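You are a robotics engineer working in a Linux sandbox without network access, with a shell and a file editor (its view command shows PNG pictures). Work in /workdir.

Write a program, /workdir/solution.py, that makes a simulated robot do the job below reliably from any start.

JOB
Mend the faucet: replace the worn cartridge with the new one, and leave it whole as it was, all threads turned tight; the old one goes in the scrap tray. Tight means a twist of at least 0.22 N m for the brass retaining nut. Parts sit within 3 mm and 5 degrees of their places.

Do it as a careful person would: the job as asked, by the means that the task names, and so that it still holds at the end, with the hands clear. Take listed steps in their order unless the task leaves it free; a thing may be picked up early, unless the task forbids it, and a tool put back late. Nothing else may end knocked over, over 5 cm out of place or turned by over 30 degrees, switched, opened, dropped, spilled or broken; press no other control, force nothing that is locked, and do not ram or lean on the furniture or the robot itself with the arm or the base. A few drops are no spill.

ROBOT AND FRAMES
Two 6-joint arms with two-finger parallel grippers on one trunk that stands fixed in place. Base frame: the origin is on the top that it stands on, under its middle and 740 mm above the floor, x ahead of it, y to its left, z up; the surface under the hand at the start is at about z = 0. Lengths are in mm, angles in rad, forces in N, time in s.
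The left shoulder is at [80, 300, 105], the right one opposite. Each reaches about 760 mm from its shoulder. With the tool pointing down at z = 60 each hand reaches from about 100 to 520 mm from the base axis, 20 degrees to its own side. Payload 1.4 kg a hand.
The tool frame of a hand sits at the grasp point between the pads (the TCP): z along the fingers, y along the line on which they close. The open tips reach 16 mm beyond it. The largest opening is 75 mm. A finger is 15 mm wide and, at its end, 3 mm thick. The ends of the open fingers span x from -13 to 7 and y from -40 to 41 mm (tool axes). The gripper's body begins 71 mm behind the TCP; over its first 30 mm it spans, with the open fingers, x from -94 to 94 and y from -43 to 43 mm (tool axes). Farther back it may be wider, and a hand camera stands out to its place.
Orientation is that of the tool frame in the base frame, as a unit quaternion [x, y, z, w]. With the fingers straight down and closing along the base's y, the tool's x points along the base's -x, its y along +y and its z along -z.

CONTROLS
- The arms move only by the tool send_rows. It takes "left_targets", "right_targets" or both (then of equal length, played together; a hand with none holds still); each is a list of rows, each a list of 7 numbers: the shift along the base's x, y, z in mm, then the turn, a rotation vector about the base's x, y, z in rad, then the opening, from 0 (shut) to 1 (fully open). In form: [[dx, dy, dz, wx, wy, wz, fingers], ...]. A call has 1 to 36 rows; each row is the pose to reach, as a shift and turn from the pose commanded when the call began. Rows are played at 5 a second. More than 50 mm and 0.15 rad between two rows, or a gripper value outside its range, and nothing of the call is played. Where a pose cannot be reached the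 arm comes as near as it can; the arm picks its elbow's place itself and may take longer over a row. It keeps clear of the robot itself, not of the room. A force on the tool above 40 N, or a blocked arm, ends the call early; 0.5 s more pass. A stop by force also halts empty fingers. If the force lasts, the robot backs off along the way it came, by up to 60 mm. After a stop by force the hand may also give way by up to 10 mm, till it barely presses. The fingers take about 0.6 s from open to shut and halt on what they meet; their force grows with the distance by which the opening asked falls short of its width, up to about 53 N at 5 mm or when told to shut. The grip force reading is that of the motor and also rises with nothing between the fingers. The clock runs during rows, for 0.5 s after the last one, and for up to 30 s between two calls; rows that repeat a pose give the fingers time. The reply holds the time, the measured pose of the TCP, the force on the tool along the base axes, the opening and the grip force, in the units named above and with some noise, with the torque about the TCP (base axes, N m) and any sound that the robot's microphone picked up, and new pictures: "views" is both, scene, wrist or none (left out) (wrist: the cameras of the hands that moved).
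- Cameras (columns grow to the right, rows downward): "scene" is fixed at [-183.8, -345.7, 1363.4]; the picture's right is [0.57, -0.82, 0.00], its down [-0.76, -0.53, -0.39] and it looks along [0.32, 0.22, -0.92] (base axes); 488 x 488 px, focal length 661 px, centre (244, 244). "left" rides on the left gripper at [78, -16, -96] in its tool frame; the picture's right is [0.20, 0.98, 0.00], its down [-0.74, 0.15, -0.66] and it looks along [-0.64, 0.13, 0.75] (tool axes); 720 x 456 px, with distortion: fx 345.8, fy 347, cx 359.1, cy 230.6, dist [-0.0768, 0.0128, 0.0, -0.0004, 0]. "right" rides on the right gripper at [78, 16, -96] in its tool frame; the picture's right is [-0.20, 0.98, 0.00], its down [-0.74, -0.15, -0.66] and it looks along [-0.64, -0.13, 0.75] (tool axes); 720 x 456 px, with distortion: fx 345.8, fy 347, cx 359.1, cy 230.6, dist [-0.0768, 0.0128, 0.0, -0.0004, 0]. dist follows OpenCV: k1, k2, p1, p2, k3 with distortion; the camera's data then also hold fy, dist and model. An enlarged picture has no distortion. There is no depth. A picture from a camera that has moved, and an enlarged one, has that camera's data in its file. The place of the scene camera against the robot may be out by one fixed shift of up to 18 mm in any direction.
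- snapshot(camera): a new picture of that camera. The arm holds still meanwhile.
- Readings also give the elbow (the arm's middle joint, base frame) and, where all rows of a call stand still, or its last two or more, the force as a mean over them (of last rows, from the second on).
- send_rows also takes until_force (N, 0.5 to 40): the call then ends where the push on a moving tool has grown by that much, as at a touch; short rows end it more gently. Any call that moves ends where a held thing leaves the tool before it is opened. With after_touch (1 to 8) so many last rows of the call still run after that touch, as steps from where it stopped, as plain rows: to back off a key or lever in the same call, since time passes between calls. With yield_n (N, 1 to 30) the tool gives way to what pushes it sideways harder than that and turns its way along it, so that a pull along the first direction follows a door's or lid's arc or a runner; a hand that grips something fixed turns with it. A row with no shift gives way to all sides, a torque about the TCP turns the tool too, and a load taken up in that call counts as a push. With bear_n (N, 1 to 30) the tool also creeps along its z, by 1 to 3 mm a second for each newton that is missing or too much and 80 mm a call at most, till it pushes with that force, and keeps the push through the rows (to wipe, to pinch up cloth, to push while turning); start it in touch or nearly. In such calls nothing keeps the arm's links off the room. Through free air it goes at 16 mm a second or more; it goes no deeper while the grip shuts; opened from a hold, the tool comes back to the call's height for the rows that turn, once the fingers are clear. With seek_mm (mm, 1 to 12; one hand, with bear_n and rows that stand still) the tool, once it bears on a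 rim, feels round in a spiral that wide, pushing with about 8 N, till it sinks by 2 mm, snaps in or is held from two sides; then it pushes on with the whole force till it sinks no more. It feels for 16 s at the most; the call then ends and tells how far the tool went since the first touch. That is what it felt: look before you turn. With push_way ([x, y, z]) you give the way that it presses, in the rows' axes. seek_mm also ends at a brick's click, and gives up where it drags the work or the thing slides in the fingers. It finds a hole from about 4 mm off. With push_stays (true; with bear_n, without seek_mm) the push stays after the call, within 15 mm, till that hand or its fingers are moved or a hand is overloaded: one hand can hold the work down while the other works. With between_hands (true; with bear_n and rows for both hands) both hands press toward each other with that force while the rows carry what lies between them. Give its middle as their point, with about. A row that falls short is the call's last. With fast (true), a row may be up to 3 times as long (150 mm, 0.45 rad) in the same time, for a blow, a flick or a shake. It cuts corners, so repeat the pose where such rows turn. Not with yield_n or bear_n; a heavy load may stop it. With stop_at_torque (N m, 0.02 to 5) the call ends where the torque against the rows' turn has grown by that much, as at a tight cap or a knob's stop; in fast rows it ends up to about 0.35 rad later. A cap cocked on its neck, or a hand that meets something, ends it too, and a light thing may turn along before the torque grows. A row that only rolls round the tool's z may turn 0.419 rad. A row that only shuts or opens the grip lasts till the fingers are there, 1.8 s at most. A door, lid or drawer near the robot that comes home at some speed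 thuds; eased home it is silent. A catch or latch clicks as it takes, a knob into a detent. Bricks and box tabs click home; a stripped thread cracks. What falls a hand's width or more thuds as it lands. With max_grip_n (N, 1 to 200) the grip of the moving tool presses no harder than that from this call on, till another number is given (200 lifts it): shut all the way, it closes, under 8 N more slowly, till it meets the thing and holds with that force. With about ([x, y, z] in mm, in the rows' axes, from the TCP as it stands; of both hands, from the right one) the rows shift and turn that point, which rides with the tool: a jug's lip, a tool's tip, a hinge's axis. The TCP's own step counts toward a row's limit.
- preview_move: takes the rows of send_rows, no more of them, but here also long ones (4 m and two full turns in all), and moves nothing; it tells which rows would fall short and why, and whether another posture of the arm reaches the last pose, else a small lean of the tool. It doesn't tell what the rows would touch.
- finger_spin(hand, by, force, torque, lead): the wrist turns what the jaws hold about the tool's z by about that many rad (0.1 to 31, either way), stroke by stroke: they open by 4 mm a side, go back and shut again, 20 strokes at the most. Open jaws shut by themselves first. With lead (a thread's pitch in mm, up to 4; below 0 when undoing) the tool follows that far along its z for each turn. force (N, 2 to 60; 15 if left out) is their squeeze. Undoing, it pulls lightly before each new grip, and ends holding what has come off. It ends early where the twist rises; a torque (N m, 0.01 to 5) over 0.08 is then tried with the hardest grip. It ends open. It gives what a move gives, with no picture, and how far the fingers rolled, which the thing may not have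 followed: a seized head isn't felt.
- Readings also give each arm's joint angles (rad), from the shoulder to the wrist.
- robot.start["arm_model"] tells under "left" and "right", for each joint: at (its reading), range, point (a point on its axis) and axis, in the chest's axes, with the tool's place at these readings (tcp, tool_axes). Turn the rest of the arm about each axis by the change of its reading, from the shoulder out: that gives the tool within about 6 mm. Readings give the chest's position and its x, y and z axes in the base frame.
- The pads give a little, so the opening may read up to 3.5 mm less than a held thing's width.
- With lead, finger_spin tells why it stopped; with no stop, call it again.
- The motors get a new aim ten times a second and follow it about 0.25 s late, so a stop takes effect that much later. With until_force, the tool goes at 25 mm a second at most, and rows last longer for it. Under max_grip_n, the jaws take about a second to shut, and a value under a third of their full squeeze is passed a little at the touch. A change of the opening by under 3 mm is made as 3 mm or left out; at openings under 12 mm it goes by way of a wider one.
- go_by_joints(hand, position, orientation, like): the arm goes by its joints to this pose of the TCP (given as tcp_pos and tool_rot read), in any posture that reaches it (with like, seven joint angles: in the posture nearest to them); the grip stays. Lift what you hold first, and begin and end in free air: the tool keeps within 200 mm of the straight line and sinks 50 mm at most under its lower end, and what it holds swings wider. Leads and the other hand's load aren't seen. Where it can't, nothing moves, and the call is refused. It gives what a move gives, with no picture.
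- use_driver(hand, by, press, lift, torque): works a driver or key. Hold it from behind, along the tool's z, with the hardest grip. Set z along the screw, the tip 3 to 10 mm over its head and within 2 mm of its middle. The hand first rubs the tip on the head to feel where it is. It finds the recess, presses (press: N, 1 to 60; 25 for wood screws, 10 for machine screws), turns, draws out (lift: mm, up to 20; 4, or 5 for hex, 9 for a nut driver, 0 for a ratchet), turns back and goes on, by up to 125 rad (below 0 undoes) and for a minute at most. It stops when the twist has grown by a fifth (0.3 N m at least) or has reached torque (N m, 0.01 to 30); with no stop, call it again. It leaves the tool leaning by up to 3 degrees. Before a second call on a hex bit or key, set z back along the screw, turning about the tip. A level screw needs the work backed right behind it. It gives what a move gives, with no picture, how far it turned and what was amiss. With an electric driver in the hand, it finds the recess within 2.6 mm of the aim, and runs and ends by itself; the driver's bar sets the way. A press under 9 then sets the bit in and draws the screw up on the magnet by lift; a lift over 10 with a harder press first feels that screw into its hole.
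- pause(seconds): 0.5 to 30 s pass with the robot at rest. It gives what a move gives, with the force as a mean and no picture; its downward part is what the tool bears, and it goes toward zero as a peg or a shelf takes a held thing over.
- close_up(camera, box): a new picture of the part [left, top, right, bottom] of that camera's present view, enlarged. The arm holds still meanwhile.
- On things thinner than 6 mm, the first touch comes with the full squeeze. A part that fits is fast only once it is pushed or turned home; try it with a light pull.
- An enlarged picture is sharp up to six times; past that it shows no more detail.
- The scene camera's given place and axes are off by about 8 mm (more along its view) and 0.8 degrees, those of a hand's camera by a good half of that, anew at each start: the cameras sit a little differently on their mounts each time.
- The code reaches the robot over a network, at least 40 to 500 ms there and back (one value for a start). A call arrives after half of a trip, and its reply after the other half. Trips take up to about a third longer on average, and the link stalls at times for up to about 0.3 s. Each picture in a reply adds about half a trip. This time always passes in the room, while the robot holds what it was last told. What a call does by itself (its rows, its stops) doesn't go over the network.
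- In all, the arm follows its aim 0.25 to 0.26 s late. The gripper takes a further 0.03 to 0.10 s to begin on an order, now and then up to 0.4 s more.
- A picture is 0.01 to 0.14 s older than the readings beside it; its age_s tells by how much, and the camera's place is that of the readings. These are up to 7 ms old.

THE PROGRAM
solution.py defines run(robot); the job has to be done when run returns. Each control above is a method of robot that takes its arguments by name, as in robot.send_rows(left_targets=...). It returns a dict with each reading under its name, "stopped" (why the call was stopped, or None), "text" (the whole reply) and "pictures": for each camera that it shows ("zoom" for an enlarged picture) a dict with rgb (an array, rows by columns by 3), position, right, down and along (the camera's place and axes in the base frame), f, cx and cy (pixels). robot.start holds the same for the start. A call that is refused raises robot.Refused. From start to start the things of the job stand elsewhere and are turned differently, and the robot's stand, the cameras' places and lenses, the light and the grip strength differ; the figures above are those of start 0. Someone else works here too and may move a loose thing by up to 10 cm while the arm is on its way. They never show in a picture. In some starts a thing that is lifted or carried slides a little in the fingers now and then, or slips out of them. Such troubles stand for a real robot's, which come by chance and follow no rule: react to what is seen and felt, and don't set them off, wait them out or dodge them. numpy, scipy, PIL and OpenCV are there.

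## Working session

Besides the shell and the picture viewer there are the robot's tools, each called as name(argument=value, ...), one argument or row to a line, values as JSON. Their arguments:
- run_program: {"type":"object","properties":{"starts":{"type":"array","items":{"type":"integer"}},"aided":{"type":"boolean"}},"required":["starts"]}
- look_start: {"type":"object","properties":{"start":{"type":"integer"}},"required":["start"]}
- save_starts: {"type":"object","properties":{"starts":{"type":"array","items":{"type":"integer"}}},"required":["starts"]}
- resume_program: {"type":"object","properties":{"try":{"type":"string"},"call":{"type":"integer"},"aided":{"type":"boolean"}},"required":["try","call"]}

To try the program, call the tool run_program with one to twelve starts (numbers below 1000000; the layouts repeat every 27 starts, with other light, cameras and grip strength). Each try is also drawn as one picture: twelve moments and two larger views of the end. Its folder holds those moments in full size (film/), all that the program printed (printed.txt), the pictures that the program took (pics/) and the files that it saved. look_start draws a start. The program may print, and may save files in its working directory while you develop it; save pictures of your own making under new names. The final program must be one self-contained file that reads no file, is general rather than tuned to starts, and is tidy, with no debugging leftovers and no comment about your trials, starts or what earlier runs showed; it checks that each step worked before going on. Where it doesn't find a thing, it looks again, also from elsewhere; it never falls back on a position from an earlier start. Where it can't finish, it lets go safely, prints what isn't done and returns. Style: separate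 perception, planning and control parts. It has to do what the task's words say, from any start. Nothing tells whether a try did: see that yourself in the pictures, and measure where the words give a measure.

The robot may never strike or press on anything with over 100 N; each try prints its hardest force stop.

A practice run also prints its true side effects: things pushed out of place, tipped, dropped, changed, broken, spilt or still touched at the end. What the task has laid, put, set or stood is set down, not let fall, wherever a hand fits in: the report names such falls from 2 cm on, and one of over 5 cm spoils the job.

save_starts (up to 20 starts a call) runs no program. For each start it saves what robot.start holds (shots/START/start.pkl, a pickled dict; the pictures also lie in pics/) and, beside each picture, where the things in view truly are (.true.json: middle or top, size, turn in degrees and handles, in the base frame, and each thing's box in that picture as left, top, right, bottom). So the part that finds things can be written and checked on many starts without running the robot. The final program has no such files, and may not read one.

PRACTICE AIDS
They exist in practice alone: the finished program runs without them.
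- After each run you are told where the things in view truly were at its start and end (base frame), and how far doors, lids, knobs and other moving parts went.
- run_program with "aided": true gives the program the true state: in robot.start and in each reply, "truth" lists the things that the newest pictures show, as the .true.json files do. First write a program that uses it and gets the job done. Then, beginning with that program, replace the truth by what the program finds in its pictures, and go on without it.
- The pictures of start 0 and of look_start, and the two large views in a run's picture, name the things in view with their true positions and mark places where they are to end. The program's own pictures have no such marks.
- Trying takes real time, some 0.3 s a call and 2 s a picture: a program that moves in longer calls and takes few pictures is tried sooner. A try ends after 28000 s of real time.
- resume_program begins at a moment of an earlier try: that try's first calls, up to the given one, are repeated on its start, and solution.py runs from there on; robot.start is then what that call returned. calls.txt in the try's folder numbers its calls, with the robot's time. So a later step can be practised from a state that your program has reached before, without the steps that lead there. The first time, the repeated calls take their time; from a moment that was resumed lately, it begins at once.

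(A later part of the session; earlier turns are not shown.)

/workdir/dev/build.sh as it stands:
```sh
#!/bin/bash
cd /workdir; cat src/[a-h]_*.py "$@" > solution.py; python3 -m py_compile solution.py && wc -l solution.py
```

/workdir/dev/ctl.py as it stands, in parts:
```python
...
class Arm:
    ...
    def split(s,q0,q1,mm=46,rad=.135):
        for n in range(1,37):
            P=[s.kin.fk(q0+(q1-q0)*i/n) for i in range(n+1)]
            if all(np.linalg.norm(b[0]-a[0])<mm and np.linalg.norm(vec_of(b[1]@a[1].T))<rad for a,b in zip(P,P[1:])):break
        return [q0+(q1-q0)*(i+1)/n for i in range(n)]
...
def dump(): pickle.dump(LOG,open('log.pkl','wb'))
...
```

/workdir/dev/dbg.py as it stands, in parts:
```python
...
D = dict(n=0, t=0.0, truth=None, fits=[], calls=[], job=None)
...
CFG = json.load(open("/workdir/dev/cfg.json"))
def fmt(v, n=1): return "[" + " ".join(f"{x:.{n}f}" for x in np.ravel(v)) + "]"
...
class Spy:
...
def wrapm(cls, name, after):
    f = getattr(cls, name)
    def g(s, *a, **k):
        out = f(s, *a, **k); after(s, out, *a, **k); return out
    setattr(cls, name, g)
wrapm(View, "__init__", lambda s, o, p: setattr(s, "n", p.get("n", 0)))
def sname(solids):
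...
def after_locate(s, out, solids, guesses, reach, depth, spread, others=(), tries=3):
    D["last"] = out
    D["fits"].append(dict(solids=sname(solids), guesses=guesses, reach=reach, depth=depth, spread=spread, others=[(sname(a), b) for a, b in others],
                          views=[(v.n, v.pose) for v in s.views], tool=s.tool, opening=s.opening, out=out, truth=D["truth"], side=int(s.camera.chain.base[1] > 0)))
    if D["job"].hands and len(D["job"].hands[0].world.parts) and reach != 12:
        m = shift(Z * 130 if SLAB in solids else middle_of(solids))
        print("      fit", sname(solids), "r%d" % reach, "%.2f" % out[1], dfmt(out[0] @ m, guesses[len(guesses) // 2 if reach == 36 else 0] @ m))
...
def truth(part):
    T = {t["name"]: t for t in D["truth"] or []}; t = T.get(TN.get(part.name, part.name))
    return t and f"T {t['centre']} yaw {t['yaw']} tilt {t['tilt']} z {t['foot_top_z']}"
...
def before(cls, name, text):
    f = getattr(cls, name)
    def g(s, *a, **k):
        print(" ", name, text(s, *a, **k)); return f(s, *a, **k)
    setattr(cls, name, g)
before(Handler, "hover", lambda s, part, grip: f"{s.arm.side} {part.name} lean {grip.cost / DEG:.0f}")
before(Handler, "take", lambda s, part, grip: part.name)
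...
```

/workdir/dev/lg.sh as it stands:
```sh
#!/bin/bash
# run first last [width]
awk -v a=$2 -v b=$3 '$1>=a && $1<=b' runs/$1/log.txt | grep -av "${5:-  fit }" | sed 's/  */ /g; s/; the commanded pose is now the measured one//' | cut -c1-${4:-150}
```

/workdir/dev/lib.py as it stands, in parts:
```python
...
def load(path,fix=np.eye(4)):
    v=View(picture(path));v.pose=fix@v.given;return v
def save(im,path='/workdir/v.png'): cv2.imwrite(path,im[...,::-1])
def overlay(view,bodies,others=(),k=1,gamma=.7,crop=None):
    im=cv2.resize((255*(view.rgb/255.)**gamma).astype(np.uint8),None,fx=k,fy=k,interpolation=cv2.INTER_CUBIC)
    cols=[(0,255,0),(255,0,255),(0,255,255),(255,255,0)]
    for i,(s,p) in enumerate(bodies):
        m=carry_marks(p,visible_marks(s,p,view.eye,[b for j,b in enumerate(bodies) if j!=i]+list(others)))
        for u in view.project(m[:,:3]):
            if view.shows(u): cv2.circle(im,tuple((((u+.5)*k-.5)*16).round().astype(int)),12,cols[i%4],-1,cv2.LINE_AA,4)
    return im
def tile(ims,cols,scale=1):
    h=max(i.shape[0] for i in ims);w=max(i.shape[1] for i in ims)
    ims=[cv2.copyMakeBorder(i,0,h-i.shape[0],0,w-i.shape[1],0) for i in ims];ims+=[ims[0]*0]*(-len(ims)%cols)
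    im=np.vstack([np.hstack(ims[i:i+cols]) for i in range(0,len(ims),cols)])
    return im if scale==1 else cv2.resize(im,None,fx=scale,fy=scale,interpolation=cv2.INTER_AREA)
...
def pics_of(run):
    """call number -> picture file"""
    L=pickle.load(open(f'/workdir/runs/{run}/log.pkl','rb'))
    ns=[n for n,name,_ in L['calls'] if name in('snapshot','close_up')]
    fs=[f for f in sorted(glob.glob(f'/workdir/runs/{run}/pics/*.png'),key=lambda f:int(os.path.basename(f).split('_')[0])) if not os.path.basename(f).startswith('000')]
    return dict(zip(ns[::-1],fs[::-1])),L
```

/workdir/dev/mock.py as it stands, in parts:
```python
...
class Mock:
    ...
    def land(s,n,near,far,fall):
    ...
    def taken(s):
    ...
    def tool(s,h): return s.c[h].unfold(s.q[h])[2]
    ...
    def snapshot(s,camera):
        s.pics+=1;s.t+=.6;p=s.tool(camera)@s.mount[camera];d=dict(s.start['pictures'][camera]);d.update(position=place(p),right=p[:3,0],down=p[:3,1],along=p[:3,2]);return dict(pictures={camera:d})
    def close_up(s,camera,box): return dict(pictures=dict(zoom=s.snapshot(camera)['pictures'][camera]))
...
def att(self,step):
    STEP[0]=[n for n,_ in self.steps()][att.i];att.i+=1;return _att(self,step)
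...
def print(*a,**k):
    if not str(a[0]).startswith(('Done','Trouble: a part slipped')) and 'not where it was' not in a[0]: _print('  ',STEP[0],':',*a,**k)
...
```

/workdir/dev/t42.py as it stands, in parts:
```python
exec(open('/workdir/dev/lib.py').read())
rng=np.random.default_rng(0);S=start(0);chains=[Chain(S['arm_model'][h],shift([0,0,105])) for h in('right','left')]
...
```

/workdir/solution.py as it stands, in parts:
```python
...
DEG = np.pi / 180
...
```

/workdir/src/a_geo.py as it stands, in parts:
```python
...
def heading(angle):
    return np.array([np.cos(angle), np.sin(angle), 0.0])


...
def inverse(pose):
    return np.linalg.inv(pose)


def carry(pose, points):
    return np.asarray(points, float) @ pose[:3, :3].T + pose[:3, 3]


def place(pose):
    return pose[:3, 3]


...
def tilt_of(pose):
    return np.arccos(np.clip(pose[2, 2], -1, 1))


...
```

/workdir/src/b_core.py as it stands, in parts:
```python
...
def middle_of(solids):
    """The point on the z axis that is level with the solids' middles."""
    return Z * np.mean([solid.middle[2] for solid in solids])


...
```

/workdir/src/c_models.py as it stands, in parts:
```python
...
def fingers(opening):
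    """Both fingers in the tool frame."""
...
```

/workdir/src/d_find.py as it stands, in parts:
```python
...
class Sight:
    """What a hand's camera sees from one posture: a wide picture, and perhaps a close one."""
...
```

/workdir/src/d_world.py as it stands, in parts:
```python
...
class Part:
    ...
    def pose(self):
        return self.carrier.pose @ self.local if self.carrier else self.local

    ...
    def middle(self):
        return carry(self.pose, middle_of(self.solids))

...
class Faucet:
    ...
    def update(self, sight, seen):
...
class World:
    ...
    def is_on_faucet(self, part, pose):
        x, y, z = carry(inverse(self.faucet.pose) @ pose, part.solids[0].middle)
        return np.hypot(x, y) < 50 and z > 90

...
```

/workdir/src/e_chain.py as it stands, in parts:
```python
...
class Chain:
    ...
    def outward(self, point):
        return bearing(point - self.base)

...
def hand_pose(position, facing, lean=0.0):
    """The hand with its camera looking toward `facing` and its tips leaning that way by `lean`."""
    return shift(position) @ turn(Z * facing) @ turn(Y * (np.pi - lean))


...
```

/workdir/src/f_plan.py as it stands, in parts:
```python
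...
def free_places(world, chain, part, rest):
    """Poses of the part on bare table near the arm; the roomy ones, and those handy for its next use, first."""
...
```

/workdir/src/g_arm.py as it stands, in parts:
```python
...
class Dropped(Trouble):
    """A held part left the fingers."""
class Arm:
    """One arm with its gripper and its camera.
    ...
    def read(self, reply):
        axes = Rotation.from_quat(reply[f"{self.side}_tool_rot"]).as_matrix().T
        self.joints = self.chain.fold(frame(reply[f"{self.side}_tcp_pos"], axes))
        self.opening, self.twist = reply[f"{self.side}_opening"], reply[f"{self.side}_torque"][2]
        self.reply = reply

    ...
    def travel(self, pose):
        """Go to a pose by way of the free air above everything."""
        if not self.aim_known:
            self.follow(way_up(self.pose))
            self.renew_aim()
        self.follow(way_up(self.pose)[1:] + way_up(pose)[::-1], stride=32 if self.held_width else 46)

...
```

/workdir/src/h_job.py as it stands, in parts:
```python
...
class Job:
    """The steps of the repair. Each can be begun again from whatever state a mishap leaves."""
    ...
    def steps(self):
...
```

```bash
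cd /workdir; cat > /tmp/ed.py <<'E'
s=open('/workdir/dev/dbg.py').read()
a=s.index('before(Handler, "hover"')
s=s[:a].replace('''wrapm(View, "__init__", lambda s, o, p: setattr(s, "n", p.get("n", 0)))''','''wrapm(View, "__init__", lambda s, o, p: vars(s).update(n=p.get("n", 0), raw=p))''').replace('''    if D["job"].hands and len(D["job"].hands[0].world.parts) and reach != 12:''','''    if reach != 48:''')+'''def lean_of(grip): return np.arccos(np.clip(-grip.tool[2, 2], -1, 1)) / DEG
before(Handler, "pick", lambda s, part, grip: f"{s.arm.side} {part.name} lean {lean_of(grip):.0f} at {fmt(part.middle, 0)} tilt {tilt_of(part.pose) / DEG:.0f}")
before(Handler, "lift_off", lambda s, part: "take " + part.name)
before(Handler, "take_over", lambda s, part, giver: part.name)
before(Handler, "set_down", lambda s, part, goal: f"{part.name} {fmt(carry(goal, part.solids[0].middle), 0)}")
before(Handler, "line_up", lambda s, part, yaw, lift, tol, nudge: f"{part.name} {lift} nudge {fmt(nudge)}")
before(Handler, "search", lambda s, part: s.arm.side + " " + part.name)
wrapm(World, "suspects", lambda s, o, part, *a: print("    suspects", *[fmt(p, 0) for p in o], truth(part) or ""))
wrapm(World, "identify", lambda s, o, part, *a: print("    identify %.2f" % o[1], "" if o[0] is None else fmt(carry(o[0], middle_of(part.solids)), 0) + " tilt %.0f" % (tilt_of(o[0]) / DEG), truth(part) or ""))
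wrapm(Handler, "look_for_tray", lambda s, o: print("    tray", fmt(place(s.world.tray), 0), fmt(o, 0), [t["centre"] for t in D["truth"] or [] if "tray" in t["name"]]))
_play = Arm.play
def play(s, aims, stride=46, **k):
    job = D["job"]; part = next((p for p in job.world.parts if p.carrier is s), None)
    if D["drops"] and s.held_width and part and s.pose[2, 3] > 150 and part.middle[2] > 130 and not all(a.held_width for a in job.arms) and D["rng"].random() < CFG.get("chance", 0.1) \\
            and not (job.world.is_on_faucet(part, part.pose) and part.middle[2] < 175):
        D["drops"] -= 1; toss = D["rng"].random() < CFG.get("toss", 0) and not isinstance(part, Cartridge); drops, D["drops"] = D["drops"], 0
        if toss:
            spot = carry(free_places(job.world, s.chain, part, part.rest)[0], part.solids[0].middle) * (1, 1, 0); out = s.chain.outward(spot)
            s.travel(hand_pose(s.chain.base + 330 * heading(out * 0.5) + 215 * Z, out * 0.5, D["rng"].uniform(75, 125) * DEG))
        else: _play(s, aims[:D["rng"].integers(1, len(aims) + 1)], stride, **k)
        D["drops"] = drops; print("  TESTDROP", part.name, "toss" * toss, fmt(place(s.pose), 0))
        s.held_width, s.fingers = 0.0, 1.0; _play(s, [s.aim] * 4); s.fingers = 0.0; _play(s, [s.aim])
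        raise Dropped("a part was let slip")
    return _play(s, aims, stride, **k)
Arm.play = play
ARMF = ("aim", "aim_known", "sag", "fingers", "held_width", "pivot", "retired")
def dump_state(job, index):
    w = job.world
    if w.table.taken is None: return
    who = [w.faucet, w.table, *job.arms, None]
    if not os.path.exists("stations.pkl"):
        pickle.dump([[(g.pictures[0].raw, g.opening) for g in a.stations] for a in job.arms], open("stations.pkl", "wb"))
    S = dict(index=index, arms=[dict({k: getattr(a, k) for k in ARMF}, offsets=a.chain.offsets, cam={k: v for k, v in vars(a.camera).items() if k != "chain"}) for a in job.arms],
             faucet={k: v for k, v in vars(w.faucet).items() if k != "chains"}, taken=w.table.taken, tray=w.tray, parts=[(who.index(p.carrier), p.local) for p in w.parts],
             start={k: v for k, v in D["start"].items() if k in ("arm_model", "chest position", "chest axes")})
    pickle.dump(S, open(f"state_{D['n']}.pkl", "wb"))
def load_state(robot, path):
    S = pickle.load(open(path, "rb")); stations = pickle.load(open(os.path.dirname(path) + "/stations.pkl", "rb"))
    robot.start = dict(pickle.load(open("/workdir/shots/0/start.pkl", "rb")), **S["start"]); D["start"] = robot.start
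    job = Job(robot); w = job.world; reply = robot.r.start if "left_tcp_pos" in robot.r.start else robot.pause(seconds=0.5)
    for a, s, st in zip(job.arms, S["arms"], stations):
        a.chain.offsets = s.pop("offsets"); vars(a.camera).update(s.pop("cam")); vars(a).update(s); a.read(reply)
        a.stations = [Sight(a.camera, p, o) for p, o in st]
    vars(w.faucet).update(S["faucet"]); w.table.taken, w.tray = S["taken"], S["tray"]
    for p, (i, l) in zip(w.parts, S["parts"]): p.carrier, p.local = [w.faucet, w.table, *job.arms, None][i], l
    return job, S["index"]
_run, _Job = run, Job
def run(robot):
    global Job
    robot = Spy(robot); D["start"] = robot.start; t0 = time.time(); first = 0
    if "arm_model" in robot.start and robot.start.get("t", 0) < 1:
        job = _Job(robot); pickle.dump({k: v for k, v in robot.start.items() if k != "pictures"}, open("start.pkl", "wb"))
    else:
        D["n"] = int(CFG["state"].split("_")[-1][:-4]); job, first = load_state(robot, CFG["state"])
    D["rng"] = np.random.default_rng(int(1e6 * abs(job.arms[0].joints.sum())) + CFG.get("seed", 0))
    D["drops"] = CFG.get("drops", 0) * (D["rng"].random() < CFG.get("share", 1))
    D["job"] = job; steps = job.steps()[first:CFG.get("last", 99)]; job.steps = lambda: list(steps); att = job.attempt; done = []
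    def attempt(step):
        def logged():
            dump_state(job, first + len(done)); return step()
        att(logged); done.append(1)
    job.attempt = attempt; Job = lambda robot: job
    try: _run(robot)
    except Exception: print(traceback.format_exc())
    if len(done) < len(steps):
        with suppress(Exception):
            robot.snapshot(camera="scene"); robot.close_up(camera="scene", box=[150, 150, 488, 488])
    pickle.dump({k: D[k] for k in ("fits", "calls")}, open("log.pkl", "wb"))
    L = open("log.txt").read()
    builtins.print(f"{len(done)}/{len(steps)} troubles {L.count('Trouble:')} tests {L.count('TESTDROP')} t={D['t']:.0f} real {time.time() - t0:.0f}")
'''
open('/workdir/dev/dbg.py','w').write(s)
E
python3 /tmp/ed.py; echo '{"drops":2,"chance":0.12,"toss":0.5,"share":0.7}' > dev/cfg.json
cat > dev/mockdbg.py <<'E'
import sys
exec(open('/workdir/dev/mock.py').read().split("_att=Job.attempt")[0])
os.makedirs('/tmp/md',exist_ok=True);G=[];M=Mock(3,0);_t=M.taken();M.taken=lambda:_t;os.chdir('/tmp/md')
_sr=Mock.send_rows
def sr(s,**k):
    h=[x for x in k if 'targets' in x][0][:-8];held=s.held[h];r=_sr(s,**k)
    if held and not s.held[h] and s.tool(h)[2,3]>140 and not all(s.open[x]<60 for x in s.c) and np.linalg.norm(place(inverse(s.F)@s.P[held[0]]))>12 and not any(s.held.values()): s.land(held[0],place(s.tool(h)),40,True)
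    return r
Mock.send_rows=sr
_sn=Mock.snapshot;Mock.snapshot=lambda s,camera:dict(_sn(s,camera),text='')
Mock.close_up=lambda s,camera,box:dict(pictures=dict(zoom=s.snapshot(camera)['pictures'][camera]),text='')
exec(open('/workdir/dev/dbg.py').read());CFG['share']=1
run(M)
E
python3 dev/mockdbg.py; grep -a "TESTDROP\|Trouble\|Error\|Trace\|take_over" /tmp/md/log.txt; ls /tmp/md
```

```text
10/10 troubles 1 tests 1 t=727 real 13
208 t=388   TESTDROP worn cartridge  [336 251 132]
210 t=392 Trouble: a part was let slip.
log.pkl
log.txt
start.pkl
state_112.pkl
state_131.pkl
state_195.pkl
state_212.pkl
state_237.pkl
state_275.pkl
state_353.pkl
state_377.pkl
state_396.pkl
state_49.pkl
state_93.pkl
stations.pkl
```

```bash
cd /workdir; dev/build.sh dev/dbg.py
```

```text
2048 solution.py
```

run_program(
  starts=[29,31,33,35,37,38,39,40,42,43,46,47],
  aided=true,
)

```text
start 29: the program ran to its end; ended at 588 s after 451 calls; force stops 0; side effects: faucet worn was dropped, not set down; picture: runs/032_start29/film.png
truly, at the start (base frame, mm): old kitchen faucet middle [212.0, 82.0, 64.0], turned -63.0 degrees; new cartridge middle [361.0, -193.0, 38.0], turned -11.0 degrees; chrome dome middle [209.0, -1.0, 129.0], turned -63.0 degrees; faucet lever middle [179.0, -16.0, 155.0], turned -63.0 degrees; scrap tray middle [267.0, 437.0, 15.0], turned -55.0 degrees; leaflet middle [550.0, 123.0, 133.0], turned -91.0 degrees; spare part board middle [265.0, -149.0, 8.0], turned -76.0 degrees; work light cord middle [819.0, -286.0, 52.0]
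truly, at the end (base frame, mm): old kitchen faucet middle [212.0, 82.0, 64.0], turned -63.0 degrees; new cartridge middle [199.0, -14.0, 142.0], turned 39.0 degrees; brass retaining nut middle [358.0, 177.0, 11.0], turned -122.0 degrees; chrome dome middle [313.0, 261.0, 14.0], turned -1.0 degrees; faucet lever middle [102.0, -102.0, 9.0], turned -47.0 degrees; worn cartridge middle [247.0, 400.0, 22.0], turned -86.0 degrees; faucet scrap top [265.0, 436.0, 4.0], turned -55.0 degrees; scrap tray middle [265.0, 436.0, 15.0], turned -55.0 degrees; spare part board middle [265.0, -149.0, 8.0], turned -76.0 degrees; leaflet middle [550.0, 123.0, 133.0], turned -91.0 degrees
5/10 troubles 8 tests 2 t=588 real 2175

start 31: the program ran to its end; ended at 874 s after 470 calls; force stops 0; side effects: none; picture: runs/032_start31/film.png
truly, at the start (base frame, mm): old kitchen faucet middle [219.0, -30.0, 64.0], turned -73.0 degrees; new cartridge middle [367.0, -324.0, 18.0], turned 73.0 degrees; chrome dome middle [202.0, -111.0, 129.0], turned -73.0 degrees; faucet lever middle [170.0, -121.0, 155.0], turned -73.0 degrees; faucet scrap top [288.0, 294.0, 4.0], turned -98.0 degrees; scrap tray middle [288.0, 294.0, 15.0], turned -98.0 degrees; spare part board middle [267.0, -270.0, 8.0], turned -101.0 degrees; leaflet middle [550.0, -20.0, 133.0], turned -91.0 degrees; work light cord middle [819.0, -436.0, 52.0]
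truly, at the end (base frame, mm): old kitchen faucet middle [219.0, -30.0, 64.0], turned -73.0 degrees; chrome dome middle [202.0, -111.0, 129.0], turned -75.0 degrees; faucet lever middle [170.0, -121.0, 155.0], turned -73.0 degrees; worn cartridge middle [287.0, 286.0, 42.0], turned 5.0 degrees; faucet scrap top [288.0, 294.0, 4.0], turned -98.0 degrees; scrap tray middle [288.0, 294.0, 15.0], turned -98.0 degrees; spare part board middle [266.0, -271.0, 8.0], turned -101.0 degrees
10/10 troubles 2 tests 0 t=874 real 3337

start 33: the program ran to its end; ended at 695 s after 432 calls; force stops 0; side effects: none; picture: runs/032_start33/film.png
truly, at the start (base frame, mm): old kitchen faucet middle [223.0, -13.0, 64.0], turned -115.0 degrees; new cartridge middle [266.0, -473.0, 17.0], turned 12.0 degrees; chrome dome middle [156.0, -62.0, 129.0], turned -115.0 degrees; faucet lever middle [126.0, -47.0, 155.0], turned -115.0 degrees; faucet scrap top [251.0, 237.0, 4.0], turned -64.0 degrees; leaflet middle [497.0, -223.0, 133.0], turned -92.0 degrees; scrap tray middle [251.0, 237.0, 15.0], turned -64.0 degrees; spare part board middle [263.0, -369.0, 8.0], turned -78.0 degrees
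truly, at the end (base frame, mm): old kitchen faucet middle [223.0, -13.0, 64.0], turned -115.0 degrees; new cartridge middle [302.0, -240.0, 38.0], turned -118.0 degrees; brass retaining nut middle [156.0, -62.0, 122.0], turned -115.0 degrees; chrome dome middle [298.0, -133.0, 14.0], turned 131.0 degrees; faucet lever middle [212.0, -527.0, 9.0], turned 61.0 degrees; worn cartridge middle [156.0, -62.0, 117.0], turned -115.0 degrees; faucet scrap top [251.0, 237.0, 4.0], turned -64.0 degrees; spare part board middle [251.0, -368.0, 8.0], turned -78.0 degrees; scrap tray middle [251.0, 237.0, 15.0], turned -64.0 degrees; leaflet middle [634.0, -223.0, 133.0], turned -91.0 degrees
2/10 troubles 8 tests 2 t=693 real 2442

start 35: the program ran to its end; ended at 810 s after 516 calls; force stops 0; side effects: none; picture: runs/032_start35/film.png
truly, at the start (base frame, mm): old kitchen faucet middle [280.0, 68.0, 64.0], turned -128.0 degrees; new cartridge middle [273.0, -197.0, 38.0], turned -149.0 degrees; chrome dome middle [204.0, 36.0, 129.0], turned -128.0 degrees; faucet lever middle [178.0, 57.0, 155.0], turned -128.0 degrees; faucet scrap top [316.0, 354.0, 4.0], turned -104.0 degrees; spare part board middle [349.0, -323.0, 8.0], turned -80.0 degrees; scrap tray middle [316.0, 354.0, 15.0], turned -104.0 degrees; leaflet middle [554.0, -19.0, 133.0], turned -89.0 degrees; work light cord middle [819.0, -386.0, 52.0]
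truly, at the end (base frame, mm): old kitchen faucet middle [280.0, 68.0, 64.0], turned -128.0 degrees; new cartridge middle [204.0, 36.0, 117.0], turned -127.0 degrees; chrome dome middle [204.0, 36.0, 129.0], turned -126.0 degrees; faucet lever middle [86.0, 47.0, 11.0], turned 57.0 degrees; worn cartridge middle [310.0, 345.0, 42.0], turned -34.0 degrees; scrap tray middle [316.0, 354.0, 15.0], turned -104.0 degrees; spare part board middle [349.0, -323.0, 8.0], turned -80.0 degrees
8/10 troubles 11 tests 0 t=809 real 3097

start 37: the program ran to its end; ended at 284 s after 145 calls; force stops 0; side effects: none; picture: runs/032_start37/film.png
truly, at the start (base frame, mm): old kitchen faucet middle [279.0, -68.0, 64.0], turned -46.0 degrees; new cartridge middle [365.0, -317.0, 17.0], turned -78.0 degrees; chrome dome middle [300.0, -148.0, 129.0], turned -46.0 degrees; faucet lever middle [276.0, -171.0, 155.0], turned -46.0 degrees; faucet scrap top [340.0, 228.0, 4.0], turned -105.0 degrees; scrap tray middle [340.0, 228.0, 15.0], turned -105.0 degrees; spare part board middle [260.0, -312.0, 8.0], turned -88.0 degrees; leaflet middle [547.0, 48.0, 133.0], turned -92.0 degrees; work light cord middle [819.0, -386.0, 52.0]
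truly, at the end (base frame, mm): old kitchen faucet middle [279.0, -68.0, 64.0], turned -46.0 degrees; new cartridge middle [274.0, -438.0, 18.0], turned 135.0 degrees; chrome dome middle [300.0, -148.0, 129.0], turned -46.0 degrees; faucet lever middle [276.0, -171.0, 155.0], turned -46.0 degrees; faucet scrap top [340.0, 228.0, 4.0], turned -105.0 degrees; spare part board middle [260.0, -312.0, 8.0], turned -88.0 degrees; scrap tray middle [340.0, 228.0, 15.0], turned -105.0 degrees
0/10 troubles 7 tests 0 t=283 real 960

start 38: the program ran to its end; ended at 304 s after 146 calls; force stops 0; side effects: none; picture: runs/032_start38/film.png
truly, at the start (base frame, mm): old kitchen faucet middle [265.0, 19.0, 64.0], turned -71.0 degrees; new cartridge middle [421.0, -185.0, 18.0], turned -56.0 degrees; chrome dome middle [251.0, -63.0, 129.0], turned -71.0 degrees; faucet lever middle [220.0, -74.0, 155.0], turned -71.0 degrees; faucet scrap top [333.0, 438.0, 4.0], turned -58.0 degrees; spare part board middle [327.0, -225.0, 8.0], turned -84.0 degrees; scrap tray middle [333.0, 438.0, 15.0], turned -58.0 degrees; leaflet middle [554.0, 164.0, 133.0], turned -89.0 degrees; work light cord middle [819.0, -286.0, 52.0]
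truly, at the end (base frame, mm): old kitchen faucet middle [265.0, 19.0, 64.0], turned -71.0 degrees; new cartridge middle [268.0, -398.0, 18.0], turned 149.0 degrees; chrome dome middle [251.0, -63.0, 129.0], turned -71.0 degrees; faucet lever middle [220.0, -74.0, 155.0], turned -71.0 degrees; faucet scrap top [333.0, 438.0, 4.0], turned -58.0 degrees; scrap tray middle [333.0, 438.0, 15.0], turned -58.0 degrees; spare part board middle [327.0, -225.0, 8.0], turned -84.0 degrees; leaflet middle [554.0, 164.0, 133.0], turned -89.0 degrees
0/10 troubles 7 tests 0 t=303 real 1041

start 39: the program ran to its end; ended at 733 s after 384 calls; force stops 0; side effects: none; picture: runs/032_start39/film.png
truly, at the start (base frame, mm): old kitchen faucet middle [245.0, 38.0, 64.0], turned -72.0 degrees; new cartridge middle [385.0, -207.0, 38.0], turned 110.0 degrees; chrome dome middle [229.0, -44.0, 129.0], turned -72.0 degrees; faucet lever middle [198.0, -54.0, 155.0], turned -72.0 degrees; faucet scrap top [277.0, 324.0, 4.0], turned -81.0 degrees; scrap tray middle [277.0, 324.0, 15.0], turned -81.0 degrees; spare part board middle [282.0, -188.0, 8.0], turned -112.0 degrees; leaflet middle [552.0, 70.0, 133.0], turned -89.0 degrees; work light cord middle [819.0, -336.0, 52.0]
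truly, at the end (base frame, mm): old kitchen faucet middle [245.0, 38.0, 64.0], turned -72.0 degrees; chrome dome middle [229.0, -44.0, 129.0], turned -73.0 degrees; faucet lever middle [197.0, -54.0, 155.0], turned -72.0 degrees; worn cartridge middle [276.0, 322.0, 42.0], turned -6.0 degrees; faucet scrap top [277.0, 324.0, 4.0], turned -81.0 degrees; scrap tray middle [277.0, 324.0, 15.0], turned -81.0 degrees; spare part board middle [282.0, -188.0, 8.0], turned -112.0 degrees
10/10 troubles 2 tests 0 t=733 real 2843

start 40: the program ran to its end; ended at 588 s after 303 calls; force stops 0; side effects: faucet nut is still touched; picture: runs/032_start40/film.png
truly, at the start (base frame, mm): old kitchen faucet middle [230.0, -99.0, 64.0], turned -105.0 degrees; new cartridge middle [334.0, -361.0, 38.0], turned -154.0 degrees; chrome dome middle [172.0, -158.0, 129.0], turned -105.0 degrees; faucet lever middle [140.0, -150.0, 155.0], turned -105.0 degrees; faucet scrap top [372.0, 187.0, 4.0], turned -103.0 degrees; scrap tray middle [372.0, 187.0, 15.0], turned -103.0 degrees; leaflet middle [545.0, -157.0, 133.0], turned -90.0 degrees; spare part board middle [325.0, -475.0, 8.0], turned -56.0 degrees
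truly, at the end (base frame, mm): old kitchen faucet middle [230.0, -99.0, 64.0], turned -105.0 degrees; new cartridge middle [334.0, -361.0, 38.0], turned -154.0 degrees; brass retaining nut middle [282.0, 393.0, 205.0], turned 154.0 degrees; chrome dome middle [196.0, 108.0, 14.0], turned -116.0 degrees; faucet lever middle [206.0, -367.0, 9.0], turned -108.0 degrees; worn cartridge middle [172.0, -158.0, 117.0], turned -106.0 degrees; faucet scrap top [372.0, 187.0, 4.0], turned -103.0 degrees; spare part board middle [325.0, -475.0, 8.0], turned -56.0 degrees; scrap tray middle [372.0, 187.0, 15.0], turned -103.0 degrees; leaflet middle [545.0, -156.0, 133.0], turned -89.0 degrees
3/10 troubles 10 tests 0 t=587 real 2290

start 42: the program ran to its end; ended at 835 s after 477 calls; force stops 0; side effects: none; picture: runs/032_start42/film.png
truly, at the start (base frame, mm): old kitchen faucet middle [254.0, 35.0, 64.0], turned -67.0 degrees; new cartridge middle [254.0, -331.0, 17.0], turned -104.0 degrees; chrome dome middle [245.0, -48.0, 129.0], turned -67.0 degrees; faucet lever middle [215.0, -61.0, 155.0], turned -67.0 degrees; faucet scrap top [292.0, 292.0, 4.0], turned -115.0 degrees; scrap tray middle [292.0, 292.0, 15.0], turned -115.0 degrees; spare part board middle [292.0, -224.0, 8.0], turned -117.0 degrees; leaflet middle [540.0, 138.0, 133.0], turned -92.0 degrees; work light cord middle [819.0, -286.0, 52.0]
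truly, at the end (base frame, mm): old kitchen faucet middle [254.0, 35.0, 64.0], turned -67.0 degrees; chrome dome middle [245.0, -48.0, 129.0], turned -68.0 degrees; faucet lever middle [214.0, -61.0, 155.0], turned -67.0 degrees; worn cartridge middle [291.0, 283.0, 42.0], turned -10.0 degrees; faucet scrap top [292.0, 292.0, 4.0], turned -115.0 degrees; scrap tray middle [292.0, 292.0, 15.0], turned -115.0 degrees; spare part board middle [292.0, -224.0, 8.0], turned -117.0 degrees; leaflet middle [540.0, 138.0, 133.0], turned -92.0 degrees
10/10 troubles 1 tests 0 t=835 real 3344

start 43: the program ran to its end; ended at 616 s after 347 calls; force stops 0; side effects: none; picture: runs/032_start43/film.png
truly, at the start (base frame, mm): old kitchen faucet middle [217.0, 37.0, 64.0], turned -94.0 degrees; new cartridge middle [264.0, -145.0, 38.0], turned 135.0 degrees; chrome dome middle [172.0, -33.0, 129.0], turned -94.0 degrees; faucet lever middle [138.0, -30.0, 155.0], turned -94.0 degrees; faucet scrap top [314.0, 350.0, 4.0], turned -102.0 degrees; spare part board middle [342.0, -240.0, 8.0], turned -89.0 degrees; scrap tray middle [314.0, 350.0, 15.0], turned -102.0 degrees; leaflet middle [550.0, 52.0, 133.0], turned -92.0 degrees; work light cord middle [819.0, -336.0, 52.0]
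truly, at the end (base frame, mm): old kitchen faucet middle [217.0, 37.0, 64.0], turned -94.0 degrees; new cartridge middle [172.0, -32.0, 117.0], turned -92.0 degrees; brass retaining nut middle [557.0, -213.0, 11.0], turned -81.0 degrees; chrome dome middle [252.0, -448.0, 14.0], turned 163.0 degrees; faucet lever middle [284.0, -345.0, 9.0], turned -140.0 degrees; worn cartridge middle [312.0, 344.0, 42.0], turned -11.0 degrees; faucet scrap top [314.0, 350.0, 4.0], turned -102.0 degrees; scrap tray middle [314.0, 350.0, 15.0], turned -102.0 degrees; spare part board middle [342.0, -238.0, 8.0], turned -87.0 degrees
6/10 troubles 7 tests 1 t=615 real 2418

start 46: the program ran to its end; ended at 888 s after 426 calls; force stops 0; side effects: none; picture: runs/032_start46/film.png
truly, at the start (base frame, mm): old kitchen faucet middle [256.0, 86.0, 64.0], turned -109.0 degrees; new cartridge middle [261.0, -173.0, 38.0], turned -122.0 degrees; chrome dome middle [194.0, 31.0, 129.0], turned -109.0 degrees; faucet lever middle [163.0, 42.0, 155.0], turned -109.0 degrees; faucet scrap top [278.0, 374.0, 4.0], turned -114.0 degrees; spare part board middle [302.0, -272.0, 8.0], turned -96.0 degrees; scrap tray middle [278.0, 374.0, 15.0], turned -114.0 degrees; leaflet middle [552.0, 80.0, 133.0], turned -88.0 degrees; work light cord middle [819.0, -336.0, 52.0]
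truly, at the end (base frame, mm): old kitchen faucet middle [256.0, 86.0, 64.0], turned -109.0 degrees; chrome dome middle [194.0, 31.0, 129.0], turned -108.0 degrees; faucet lever middle [162.0, 42.0, 155.0], turned -109.0 degrees; worn cartridge middle [274.0, 373.0, 42.0], turned -22.0 degrees; faucet scrap top [278.0, 374.0, 4.0], turned -114.0 degrees; scrap tray middle [278.0, 374.0, 15.0], turned -114.0 degrees; spare part board middle [302.0, -272.0, 8.0], turned -96.0 degrees; leaflet middle [552.0, 80.0, 133.0], turned -88.0 degrees
10/10 troubles 1 tests 1 t=888 real 3327

start 47: the program ran to its end; ended at 817 s after 525 calls; force stops 0; side effects: none; picture: runs/032_start47/film.png
truly, at the start (base frame, mm): old kitchen faucet middle [231.0, -10.0, 64.0], turned -65.0 degrees; new cartridge middle [310.0, -289.0, 17.0], turned 180.0 degrees; chrome dome middle [226.0, -93.0, 129.0], turned -65.0 degrees; faucet lever middle [195.0, -107.0, 155.0], turned -65.0 degrees; faucet scrap top [319.0, 285.0, 4.0], turned -98.0 degrees; scrap tray middle [319.0, 285.0, 15.0], turned -98.0 degrees; spare part board middle [334.0, -398.0, 8.0], turned -93.0 degrees; leaflet middle [542.0, 15.0, 133.0], turned -86.0 degrees; work light cord middle [819.0, -436.0, 52.0]
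truly, at the end (base frame, mm): old kitchen faucet middle [231.0, -10.0, 64.0], turned -65.0 degrees; chrome dome middle [226.0, -93.0, 129.0], turned 147.0 degrees; faucet lever middle [195.0, -107.0, 155.0], turned -65.0 degrees; worn cartridge middle [318.0, 278.0, 42.0], turned -11.0 degrees; faucet scrap top [319.0, 285.0, 4.0], turned -98.0 degrees; spare part board middle [334.0, -398.0, 8.0], turned -92.0 degrees; scrap tray middle [319.0, 285.0, 15.0], turned -98.0 degrees
10/10 troubles 4 tests 0 t=817 real 3310
```

```bash
cd /workdir; for d in runs/032_start*; do echo "== $d"; grep -a "Trouble\|TESTDROP\|Stopped\|Error\|out of reach\|crack\|leant" $d/log.txt | grep -v "stroke False" | sed 's/; the commanded pose is now the measured one//; s/  */ /g' | cut -c1-130; done
```

```text
== runs/032_start29
167 t=283 TESTDROP worn cartridge [282 513 225]
169 t=286 Trouble: a part was let slip.
194 t=320 TESTDROP new cartridge [206 1 193]
196 t=323 Trouble: a part was let slip.
240 t=368 Trouble: the new cartridge is not to be found.
280 t=411 Trouble: the new cartridge is not to be found.
322 t=455 Trouble: the new cartridge is not to be found.
364 t=498 Trouble: the new cartridge is not to be found.
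406 t=541 Trouble: the new cartridge is not to be found.
448 t=584 Trouble: the new cartridge is not to be found.
448 t=584 Stopped: the new cartridge is not to be found. Not done: put the new cartridge in, screw the nut on tight, put the dome 
== runs/032_start31
61 t=115 Trouble: a part slipped from the fingers.
98 t=180 Trouble: the fingers do not get to the new cartridge.
== runs/032_start33
79 t=152 Trouble: the fingers do not get to the new cartridge.
135 t=271 TESTDROP dome [335 -166 85]
137 t=274 Trouble: a part was let slip.
172 t=356 Trouble: the fingers missed the dome.
173 t=359 TESTDROP dome [387 -177 183]
175 t=362 Trouble: a part was let slip.
283 t=505 Trouble: the dome is not where it was.
300 t=528 Trouble: the dome is not where it was.
408 t=662 Trouble: the dome is not where it was.
429 t=690 Trouble: the dome is not where it was.
429 t=690 Stopped: the dome is not where it was. Not done: take the dome off, unscrew the nut, take the worn cartridge out, put th
== runs/032_start35
73 t=113 Trouble: a part slipped from the fingers.
151 t=244 Trouble: a pose is out of reach.
175 t=284 Trouble: a part slipped from the fingers.
216 t=332 Trouble: the scrap tray is not to be seen.
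456 t=699 Trouble: the lever is not where it was.
463 t=712 Trouble: the lever is not where it was.
476 t=736 Trouble: the fingers missed the lever.
481 t=740 Trouble: the lever is not where it was.
495 t=771 Trouble: the fingers do not get to the lever.
498 t=776 Trouble: the lever is not where it was.
511 t=802 Trouble: the fingers missed the lever.
511 t=802 Stopped: the fingers missed the lever. Not done: put the lever on, see the worn cartridge in the tray.
== runs/032_start37
82 t=150 Trouble: the fingers do not get to the new cartridge.
92 t=171 Trouble: the fingers do not get to the new cartridge.
102 t=192 Trouble: the fingers do not get to the new cartridge.
112 t=214 Trouble: the fingers do not get to the new cartridge.
122 t=235 Trouble: the fingers do not get to the new cartridge.
132 t=256 Trouble: the fingers do not get to the new cartridge.
142 t=278 Trouble: the fingers do not get to the new cartridge.
142 t=278 Stopped: the fingers do not get to the new cartridge. Not done: stand the new cartridge up, take the lever off, take the
== runs/032_start38
83 t=160 Trouble: the fingers do not get to the new cartridge.
93 t=182 Trouble: the fingers do not get to the new cartridge.
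103 t=205 Trouble: the fingers do not get to the new cartridge.
113 t=228 Trouble: the fingers do not get to the new cartridge.
123 t=251 Trouble: the fingers do not get to the new cartridge.
133 t=274 Trouble: the fingers do not get to the new cartridge.
143 t=298 Trouble: the fingers do not get to the new cartridge.
143 t=298 Stopped: the fingers do not get to the new cartridge. Not done: stand the new cartridge up, take the lever off, take the
== runs/032_start39
63 t=122 Trouble: a pose is out of reach.
147 t=291 Trouble: a part slipped from the fingers.
== runs/032_start40
86 t=158 Trouble: a part slipped from the fingers.
113 t=207 Trouble: the fingers missed the dome.
141 t=264 Trouble: a part slipped from the fingers.
256 t=491 Trouble: a part slipped from the fingers.
300 t=582 Trouble: the fingers missed the nut.
300 t=582 Trouble: there is no room for the nut.
300 t=582 Trouble: there is no room for the nut.
300 t=582 Trouble: there is no room for the nut.
300 t=582 Trouble: there is no room for the nut.
300 t=582 Trouble: there is no room for the nut.
300 t=582 Stopped: there is no room for the nut. Not done: unscrew the nut, take the worn cartridge out, put the new cartridge in,
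== runs/032_start42
63 t=116 Trouble: the fingers do not get to the new cartridge.
== runs/032_start43
255 t=431 TESTDROP nut toss [380 -235 212]
257 t=434 Trouble: a part was let slip.
271 t=459 Trouble: the fingers missed the nut.
283 t=484 Trouble: the fingers do not get to the nut.
296 t=512 Trouble: the fingers do not get to the nut.
315 t=550 Trouble: the fingers do not get to the nut.
325 t=572 Trouble: the fingers do not get to the nut.
344 t=611 Trouble: the fingers do not get to the nut.
344 t=611 Stopped: the fingers do not get to the nut. Not done: screw the nut on tight, put the dome on, put the lever on, see the
== runs/032_start46
77 t=158 TESTDROP lever [185 512 54]
79 t=162 Trouble: a part was let slip.
== runs/032_start47
70 t=110 ! send_rows the right forearm leant on something, up to 8 N
71 t=113 ! send_rows the right forearm leant on something, up to 8 N
72 t=117 ! send_rows the right forearm leant on something, up to 10 N
73 t=120 ! send_rows the right forearm leant on something, up to 8 N
73 t=120 Trouble: the fingers do not get to the new cartridge.
74 t=128 ! send_rows the right forearm leant on something, up to 8 N
85 t=144 Trouble: a part slipped from the fingers.
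255 t=412 Trouble: a part slipped from the fingers.
440 t=699 Trouble: the dome is not where it was.
```

```bash
cd /workdir; bash dev/lg.sh 032_start37 44 93 170
```

```text
44 t=75 travel right [287 -159 222] [2.1 2.5 0.1 0.5 0.0 0.0]
46 t=80 travel right [300 -168 222] [-0.5 -1.7 -0.8 -0.2 0.1 -0.3]
48 t=87 travel right [286 -142 222] [-0.8 -0.3 -1.1 -0.3 0.6 -0.0]
49 t=87 offsets [-1.7 0.7 -0.3 2.8 0.0 0.0] [297.2 -152.4 0.0]
49 t=87 search right new cartridge
50 t=93 travel right [273 -380 223] [-0.7 0.9 0.4 -0.2 -0.1 0.3]
51 t=93 suspects [340 -328 18] [374 -328 18] T [365.0, -317.0, 17.0] yaw -78.0 tilt 90 z [0.0, 34.0]
53 t=93 identify 0.71 [362 -326 24] tilt 88 T [365.0, -317.0, 17.0] yaw -78.0 tilt 90 z [0.0, 34.0]
53 t=93 pick right new cartridge lean 90 at [362 -326 24] tilt 88
54 t=100 travel right [337 -331 83] [0.3 -0.9 -0.7 -0.2 0.0 0.3]
56 t=100 see new cartridge True [359.3 -324.5 19.7] tilt 89 T [365.0, -317.0, 17.0] yaw -78.0 tilt 90 z [0.0, 34.0]
59 t=103 see new cartridge True [359.3 -324.0 17.9] tilt 90 T [365.0, -317.0, 17.0] yaw -78.0 tilt 90 z [0.0, 34.0]
60 t=107 settle [0.6 0.3 -0.2 -0.2 0.2 -0.1] sag [0.5 0.7 -0.5 -1.1 -0.3 0.0]
61 t=109 shut 32.6 33.4 54.5
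61 t=109 lift_off take new cartridge
62 t=111 slide z=71.7 push 0 [-0.9 -0.4 -2.4 -0.0 0.2 -0.1] f [0 0 -1]
62 t=111 set_down new cartridge [270 -438 17]
63 t=119 travel right [274 -434 62] [-2.0 -1.2 -3.6 0.3 0.2 -0.3]
65 t=119 see new cartridge True [256.3 -451.8 48.4] tilt 90 T [274.0, -440.0, 46.0] yaw 135.0 tilt 91 z [28.0, 64.0]
66 t=122 slide z=31.2 push 0 [-1.4 1.1 -2.0 0.3 0.3 0.2] f [-1 -0 -0]
67 t=123 slide z=25.2 push 0 [-1.5 1.0 3.3 0.3 0.3 -0.3] f [-1 -0 7]
70 t=127 slide z=79.0 push 0 [-0.8 0.5 -0.3 0.1 0.1 -0.1] f [0 0 -1]
72 t=127 see new cartridge True [255.8 -450.2 21.5] tilt 89 T [274.0, -438.0, 18.0] yaw 135.0 tilt 90 z [0.0, 36.0]
72 t=127 pick right new cartridge lean 40 at [256 -450 22] tilt 89
73 t=132 travel right [246 -460 78] [-1.8 1.2 -1.4 -0.2 -0.0 0.1]
75 t=132 see new cartridge True [251.3 -450.7 22.9] tilt 90 T [274.0, -438.0, 18.0] yaw 135.0 tilt 90 z [0.0, 36.0]
78 t=135 see new cartridge True [250.6 -449.9 21.2] tilt 91 T [274.0, -438.0, 18.0] yaw 135.0 tilt 90 z [0.0, 36.0]
79 t=139 settle [0.6 0.3 14.4 0.7 -1.2 -0.6] sag [1.4 -5.0 -0.6 4.0 -4.2 -0.2]
80 t=143 settle [0.8 0.2 14.5 0.9 -1.3 -0.7] sag [2.9 -8.0 -1.0 8.0 -8.0 -0.3]
81 t=146 settle [0.8 -0.1 14.5 0.9 -1.3 -0.7] sag [4.1 -8.0 -1.7 8.0 -8.0 -0.4]
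82 t=150 settle [0.9 -0.2 14.4 0.8 -1.3 -0.9] sag [5.5 -8.0 -2.7 8.0 -8.0 -0.3]
82 t=150 Trouble: the fingers do not get to the new cartridge.
82 t=150 pick right new cartridge lean 40 at [251 -450 21] tilt 91
83 t=154 travel right [240 -460 77] [-2.8 0.5 -5.5 0.3 1.2 -0.0]
85 t=154 see new cartridge True [251.7 -449.6 22.6] tilt 91 T [274.0, -438.0, 18.0] yaw 135.0 tilt 90 z [0.0, 36.0]
88 t=157 see new cartridge True [251.1 -449.4 20.9] tilt 91 T [274.0, -438.0, 18.0] yaw 135.0 tilt 90 z [0.0, 36.0]
89 t=161 settle [-1.4 0.0 13.7 0.6 -0.7 -0.4] sag [0.7 -8.0 -1.2 8.0 -8.0 -1.6]
90 t=164 settle [-0.8 0.2 13.9 0.6 -0.8 -0.4] sag [-2.4 -8.0 0.0 8.0 -8.0 -2.6]
91 t=167 settle [-0.7 -0.2 14.1 0.6 -1.0 -0.5] sag [-5.6 -8.0 0.6 8.0 -8.0 -3.4]
92 t=171 settle [0.5 -0.6 13.9 0.5 -1.0 -0.4] sag [-5.9 -8.0 -0.5 8.0 -8.0 -3.6]
92 t=171 Trouble: the fingers do not get to the new cartridge.
92 t=171 pick right new cartridge lean 40 at [251 -449 21] tilt 91
93 t=175 travel right [241 -460 77] [-1.6 2.5 -6.4 0.5 1.5 0.6]
```

```bash
cd /workdir; ls runs/032_start37/film; cat > dev/pics.py <<'E'
import sys
exec(open('/workdir/dev/lib.py').read())
run=sys.argv[1];P,L=pics_of(run);ims=[]
for a in sys.argv[2:]:
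    n=int(a.rstrip('f'));v=load(P[n]);im=(255*(v.rgb/255.)**.7).astype(np.uint8)
    if a.endswith('f'):
        fits=[f for f in L['fits'] if any(m==n for m,_ in f['views'])];f=max(fits,key=lambda f:f['out'][1])
        v.pose=dict(f['views'])[n];S=sum((globals()[k] for k in f['solids'].split('+')),[])
        im=overlay(v,[(S,f['out'][0]),(fingers(f['opening']),f['tool'])])
    k=456/im.shape[0];im=cv2.resize(im,None,fx=k,fy=k,interpolation=cv2.INTER_AREA);cv2.putText(im,a,(5,20),0,.6,(255,255,0),2);ims.append(im)
rows=[[]]
for im in ims:
    if sum(i.shape[1] for i in rows[-1])+im.shape[1]>1450: rows.append([])
    rows[-1].append(im)
save(tile([np.hstack(r) for r in rows],1))
E
rm -f v.png; python3 dev/pics.py 032_start37 87f 88f 85f; python3 - <<'E'
import pickle
L=pickle.load(open('/workdir/runs/032_start37/log.pkl','rb'))
for n,name,r in L['calls']:
    if n in(76,79,82,86): print(n,{k[6:]:v for k,v in r.items() if k.startswith('right')})
E
```

```text
00_0s.png
01_19s.png
02_37s.png
03_65s.png
04_87s.png
05_107s.png
06_127s.png
07_154s.png
08_186s.png
09_218s.png
10_261s.png
11_284s.png
76 {'tcp_pos': [246.1, -460.2, 37.0], 'tool_rot': [0.833, 0.361, 0.395, -0.141], 'ft_force': [-2.5, 1.5, 9.6], 'torque': [-0.92, 0.53, -0.35], 'opening': 50.2, 'gripper_force': 0.0, 'joint angles': [-1.299, 0.421, 0.0, 2.129, 1.091, 0.829, 0.827], 'elbow': [94.2, -423.2, 346.1], "joints allow a turn about the tool's z of": [1.222, -3.142]}
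79 {'tcp_pos': [246.8, -460.1, 38.1], 'tool_rot': [0.83, 0.36, 0.402, -0.141], 'ft_force': [-0.3, 0.5, 8.3], 'torque': [-0.7, 0.59, -0.01], 'opening': 50.2, 'gripper_force': 0.1, 'joint angles': [-1.302, 0.426, 0.0, 2.129, 1.096, 0.815, 0.817], 'elbow': [94.1, -424.0, 345.9], "joints allow a turn about the tool's z of": [1.222, -3.142]}
82 {'tcp_pos': [247.1, -460.5, 38.1], 'tool_rot': [0.83, 0.358, 0.403, -0.141], 'ft_force': [-2.6, 0.2, 11.8], 'torque': [-0.93, 0.65, -0.27], 'opening': 50.2, 'gripper_force': 0.1, 'joint angles': [-1.302, 0.428, 0.0, 2.128, 1.096, 0.813, 0.819], 'elbow': [94.0, -425.0, 345.0], "joints allow a turn about the tool's z of": [1.222, -3.142]}
86 {'tcp_pos': [245.1, -459.9, 36.5], 'tool_rot': [0.831, 0.365, 0.395, -0.143], 'ft_force': [-5.4, 0.8, 12.1], 'torque': [-1.19, 0.71, -0.54], 'opening': 50.2, 'gripper_force': 0.1, 'joint angles': [-1.299, 0.422, 0.0, 2.128, 1.094, 0.833, 0.817], 'elbow': [94.0, -424.1, 346.0], "joints allow a turn about the tool's z of": [1.222, -2.967]}
```

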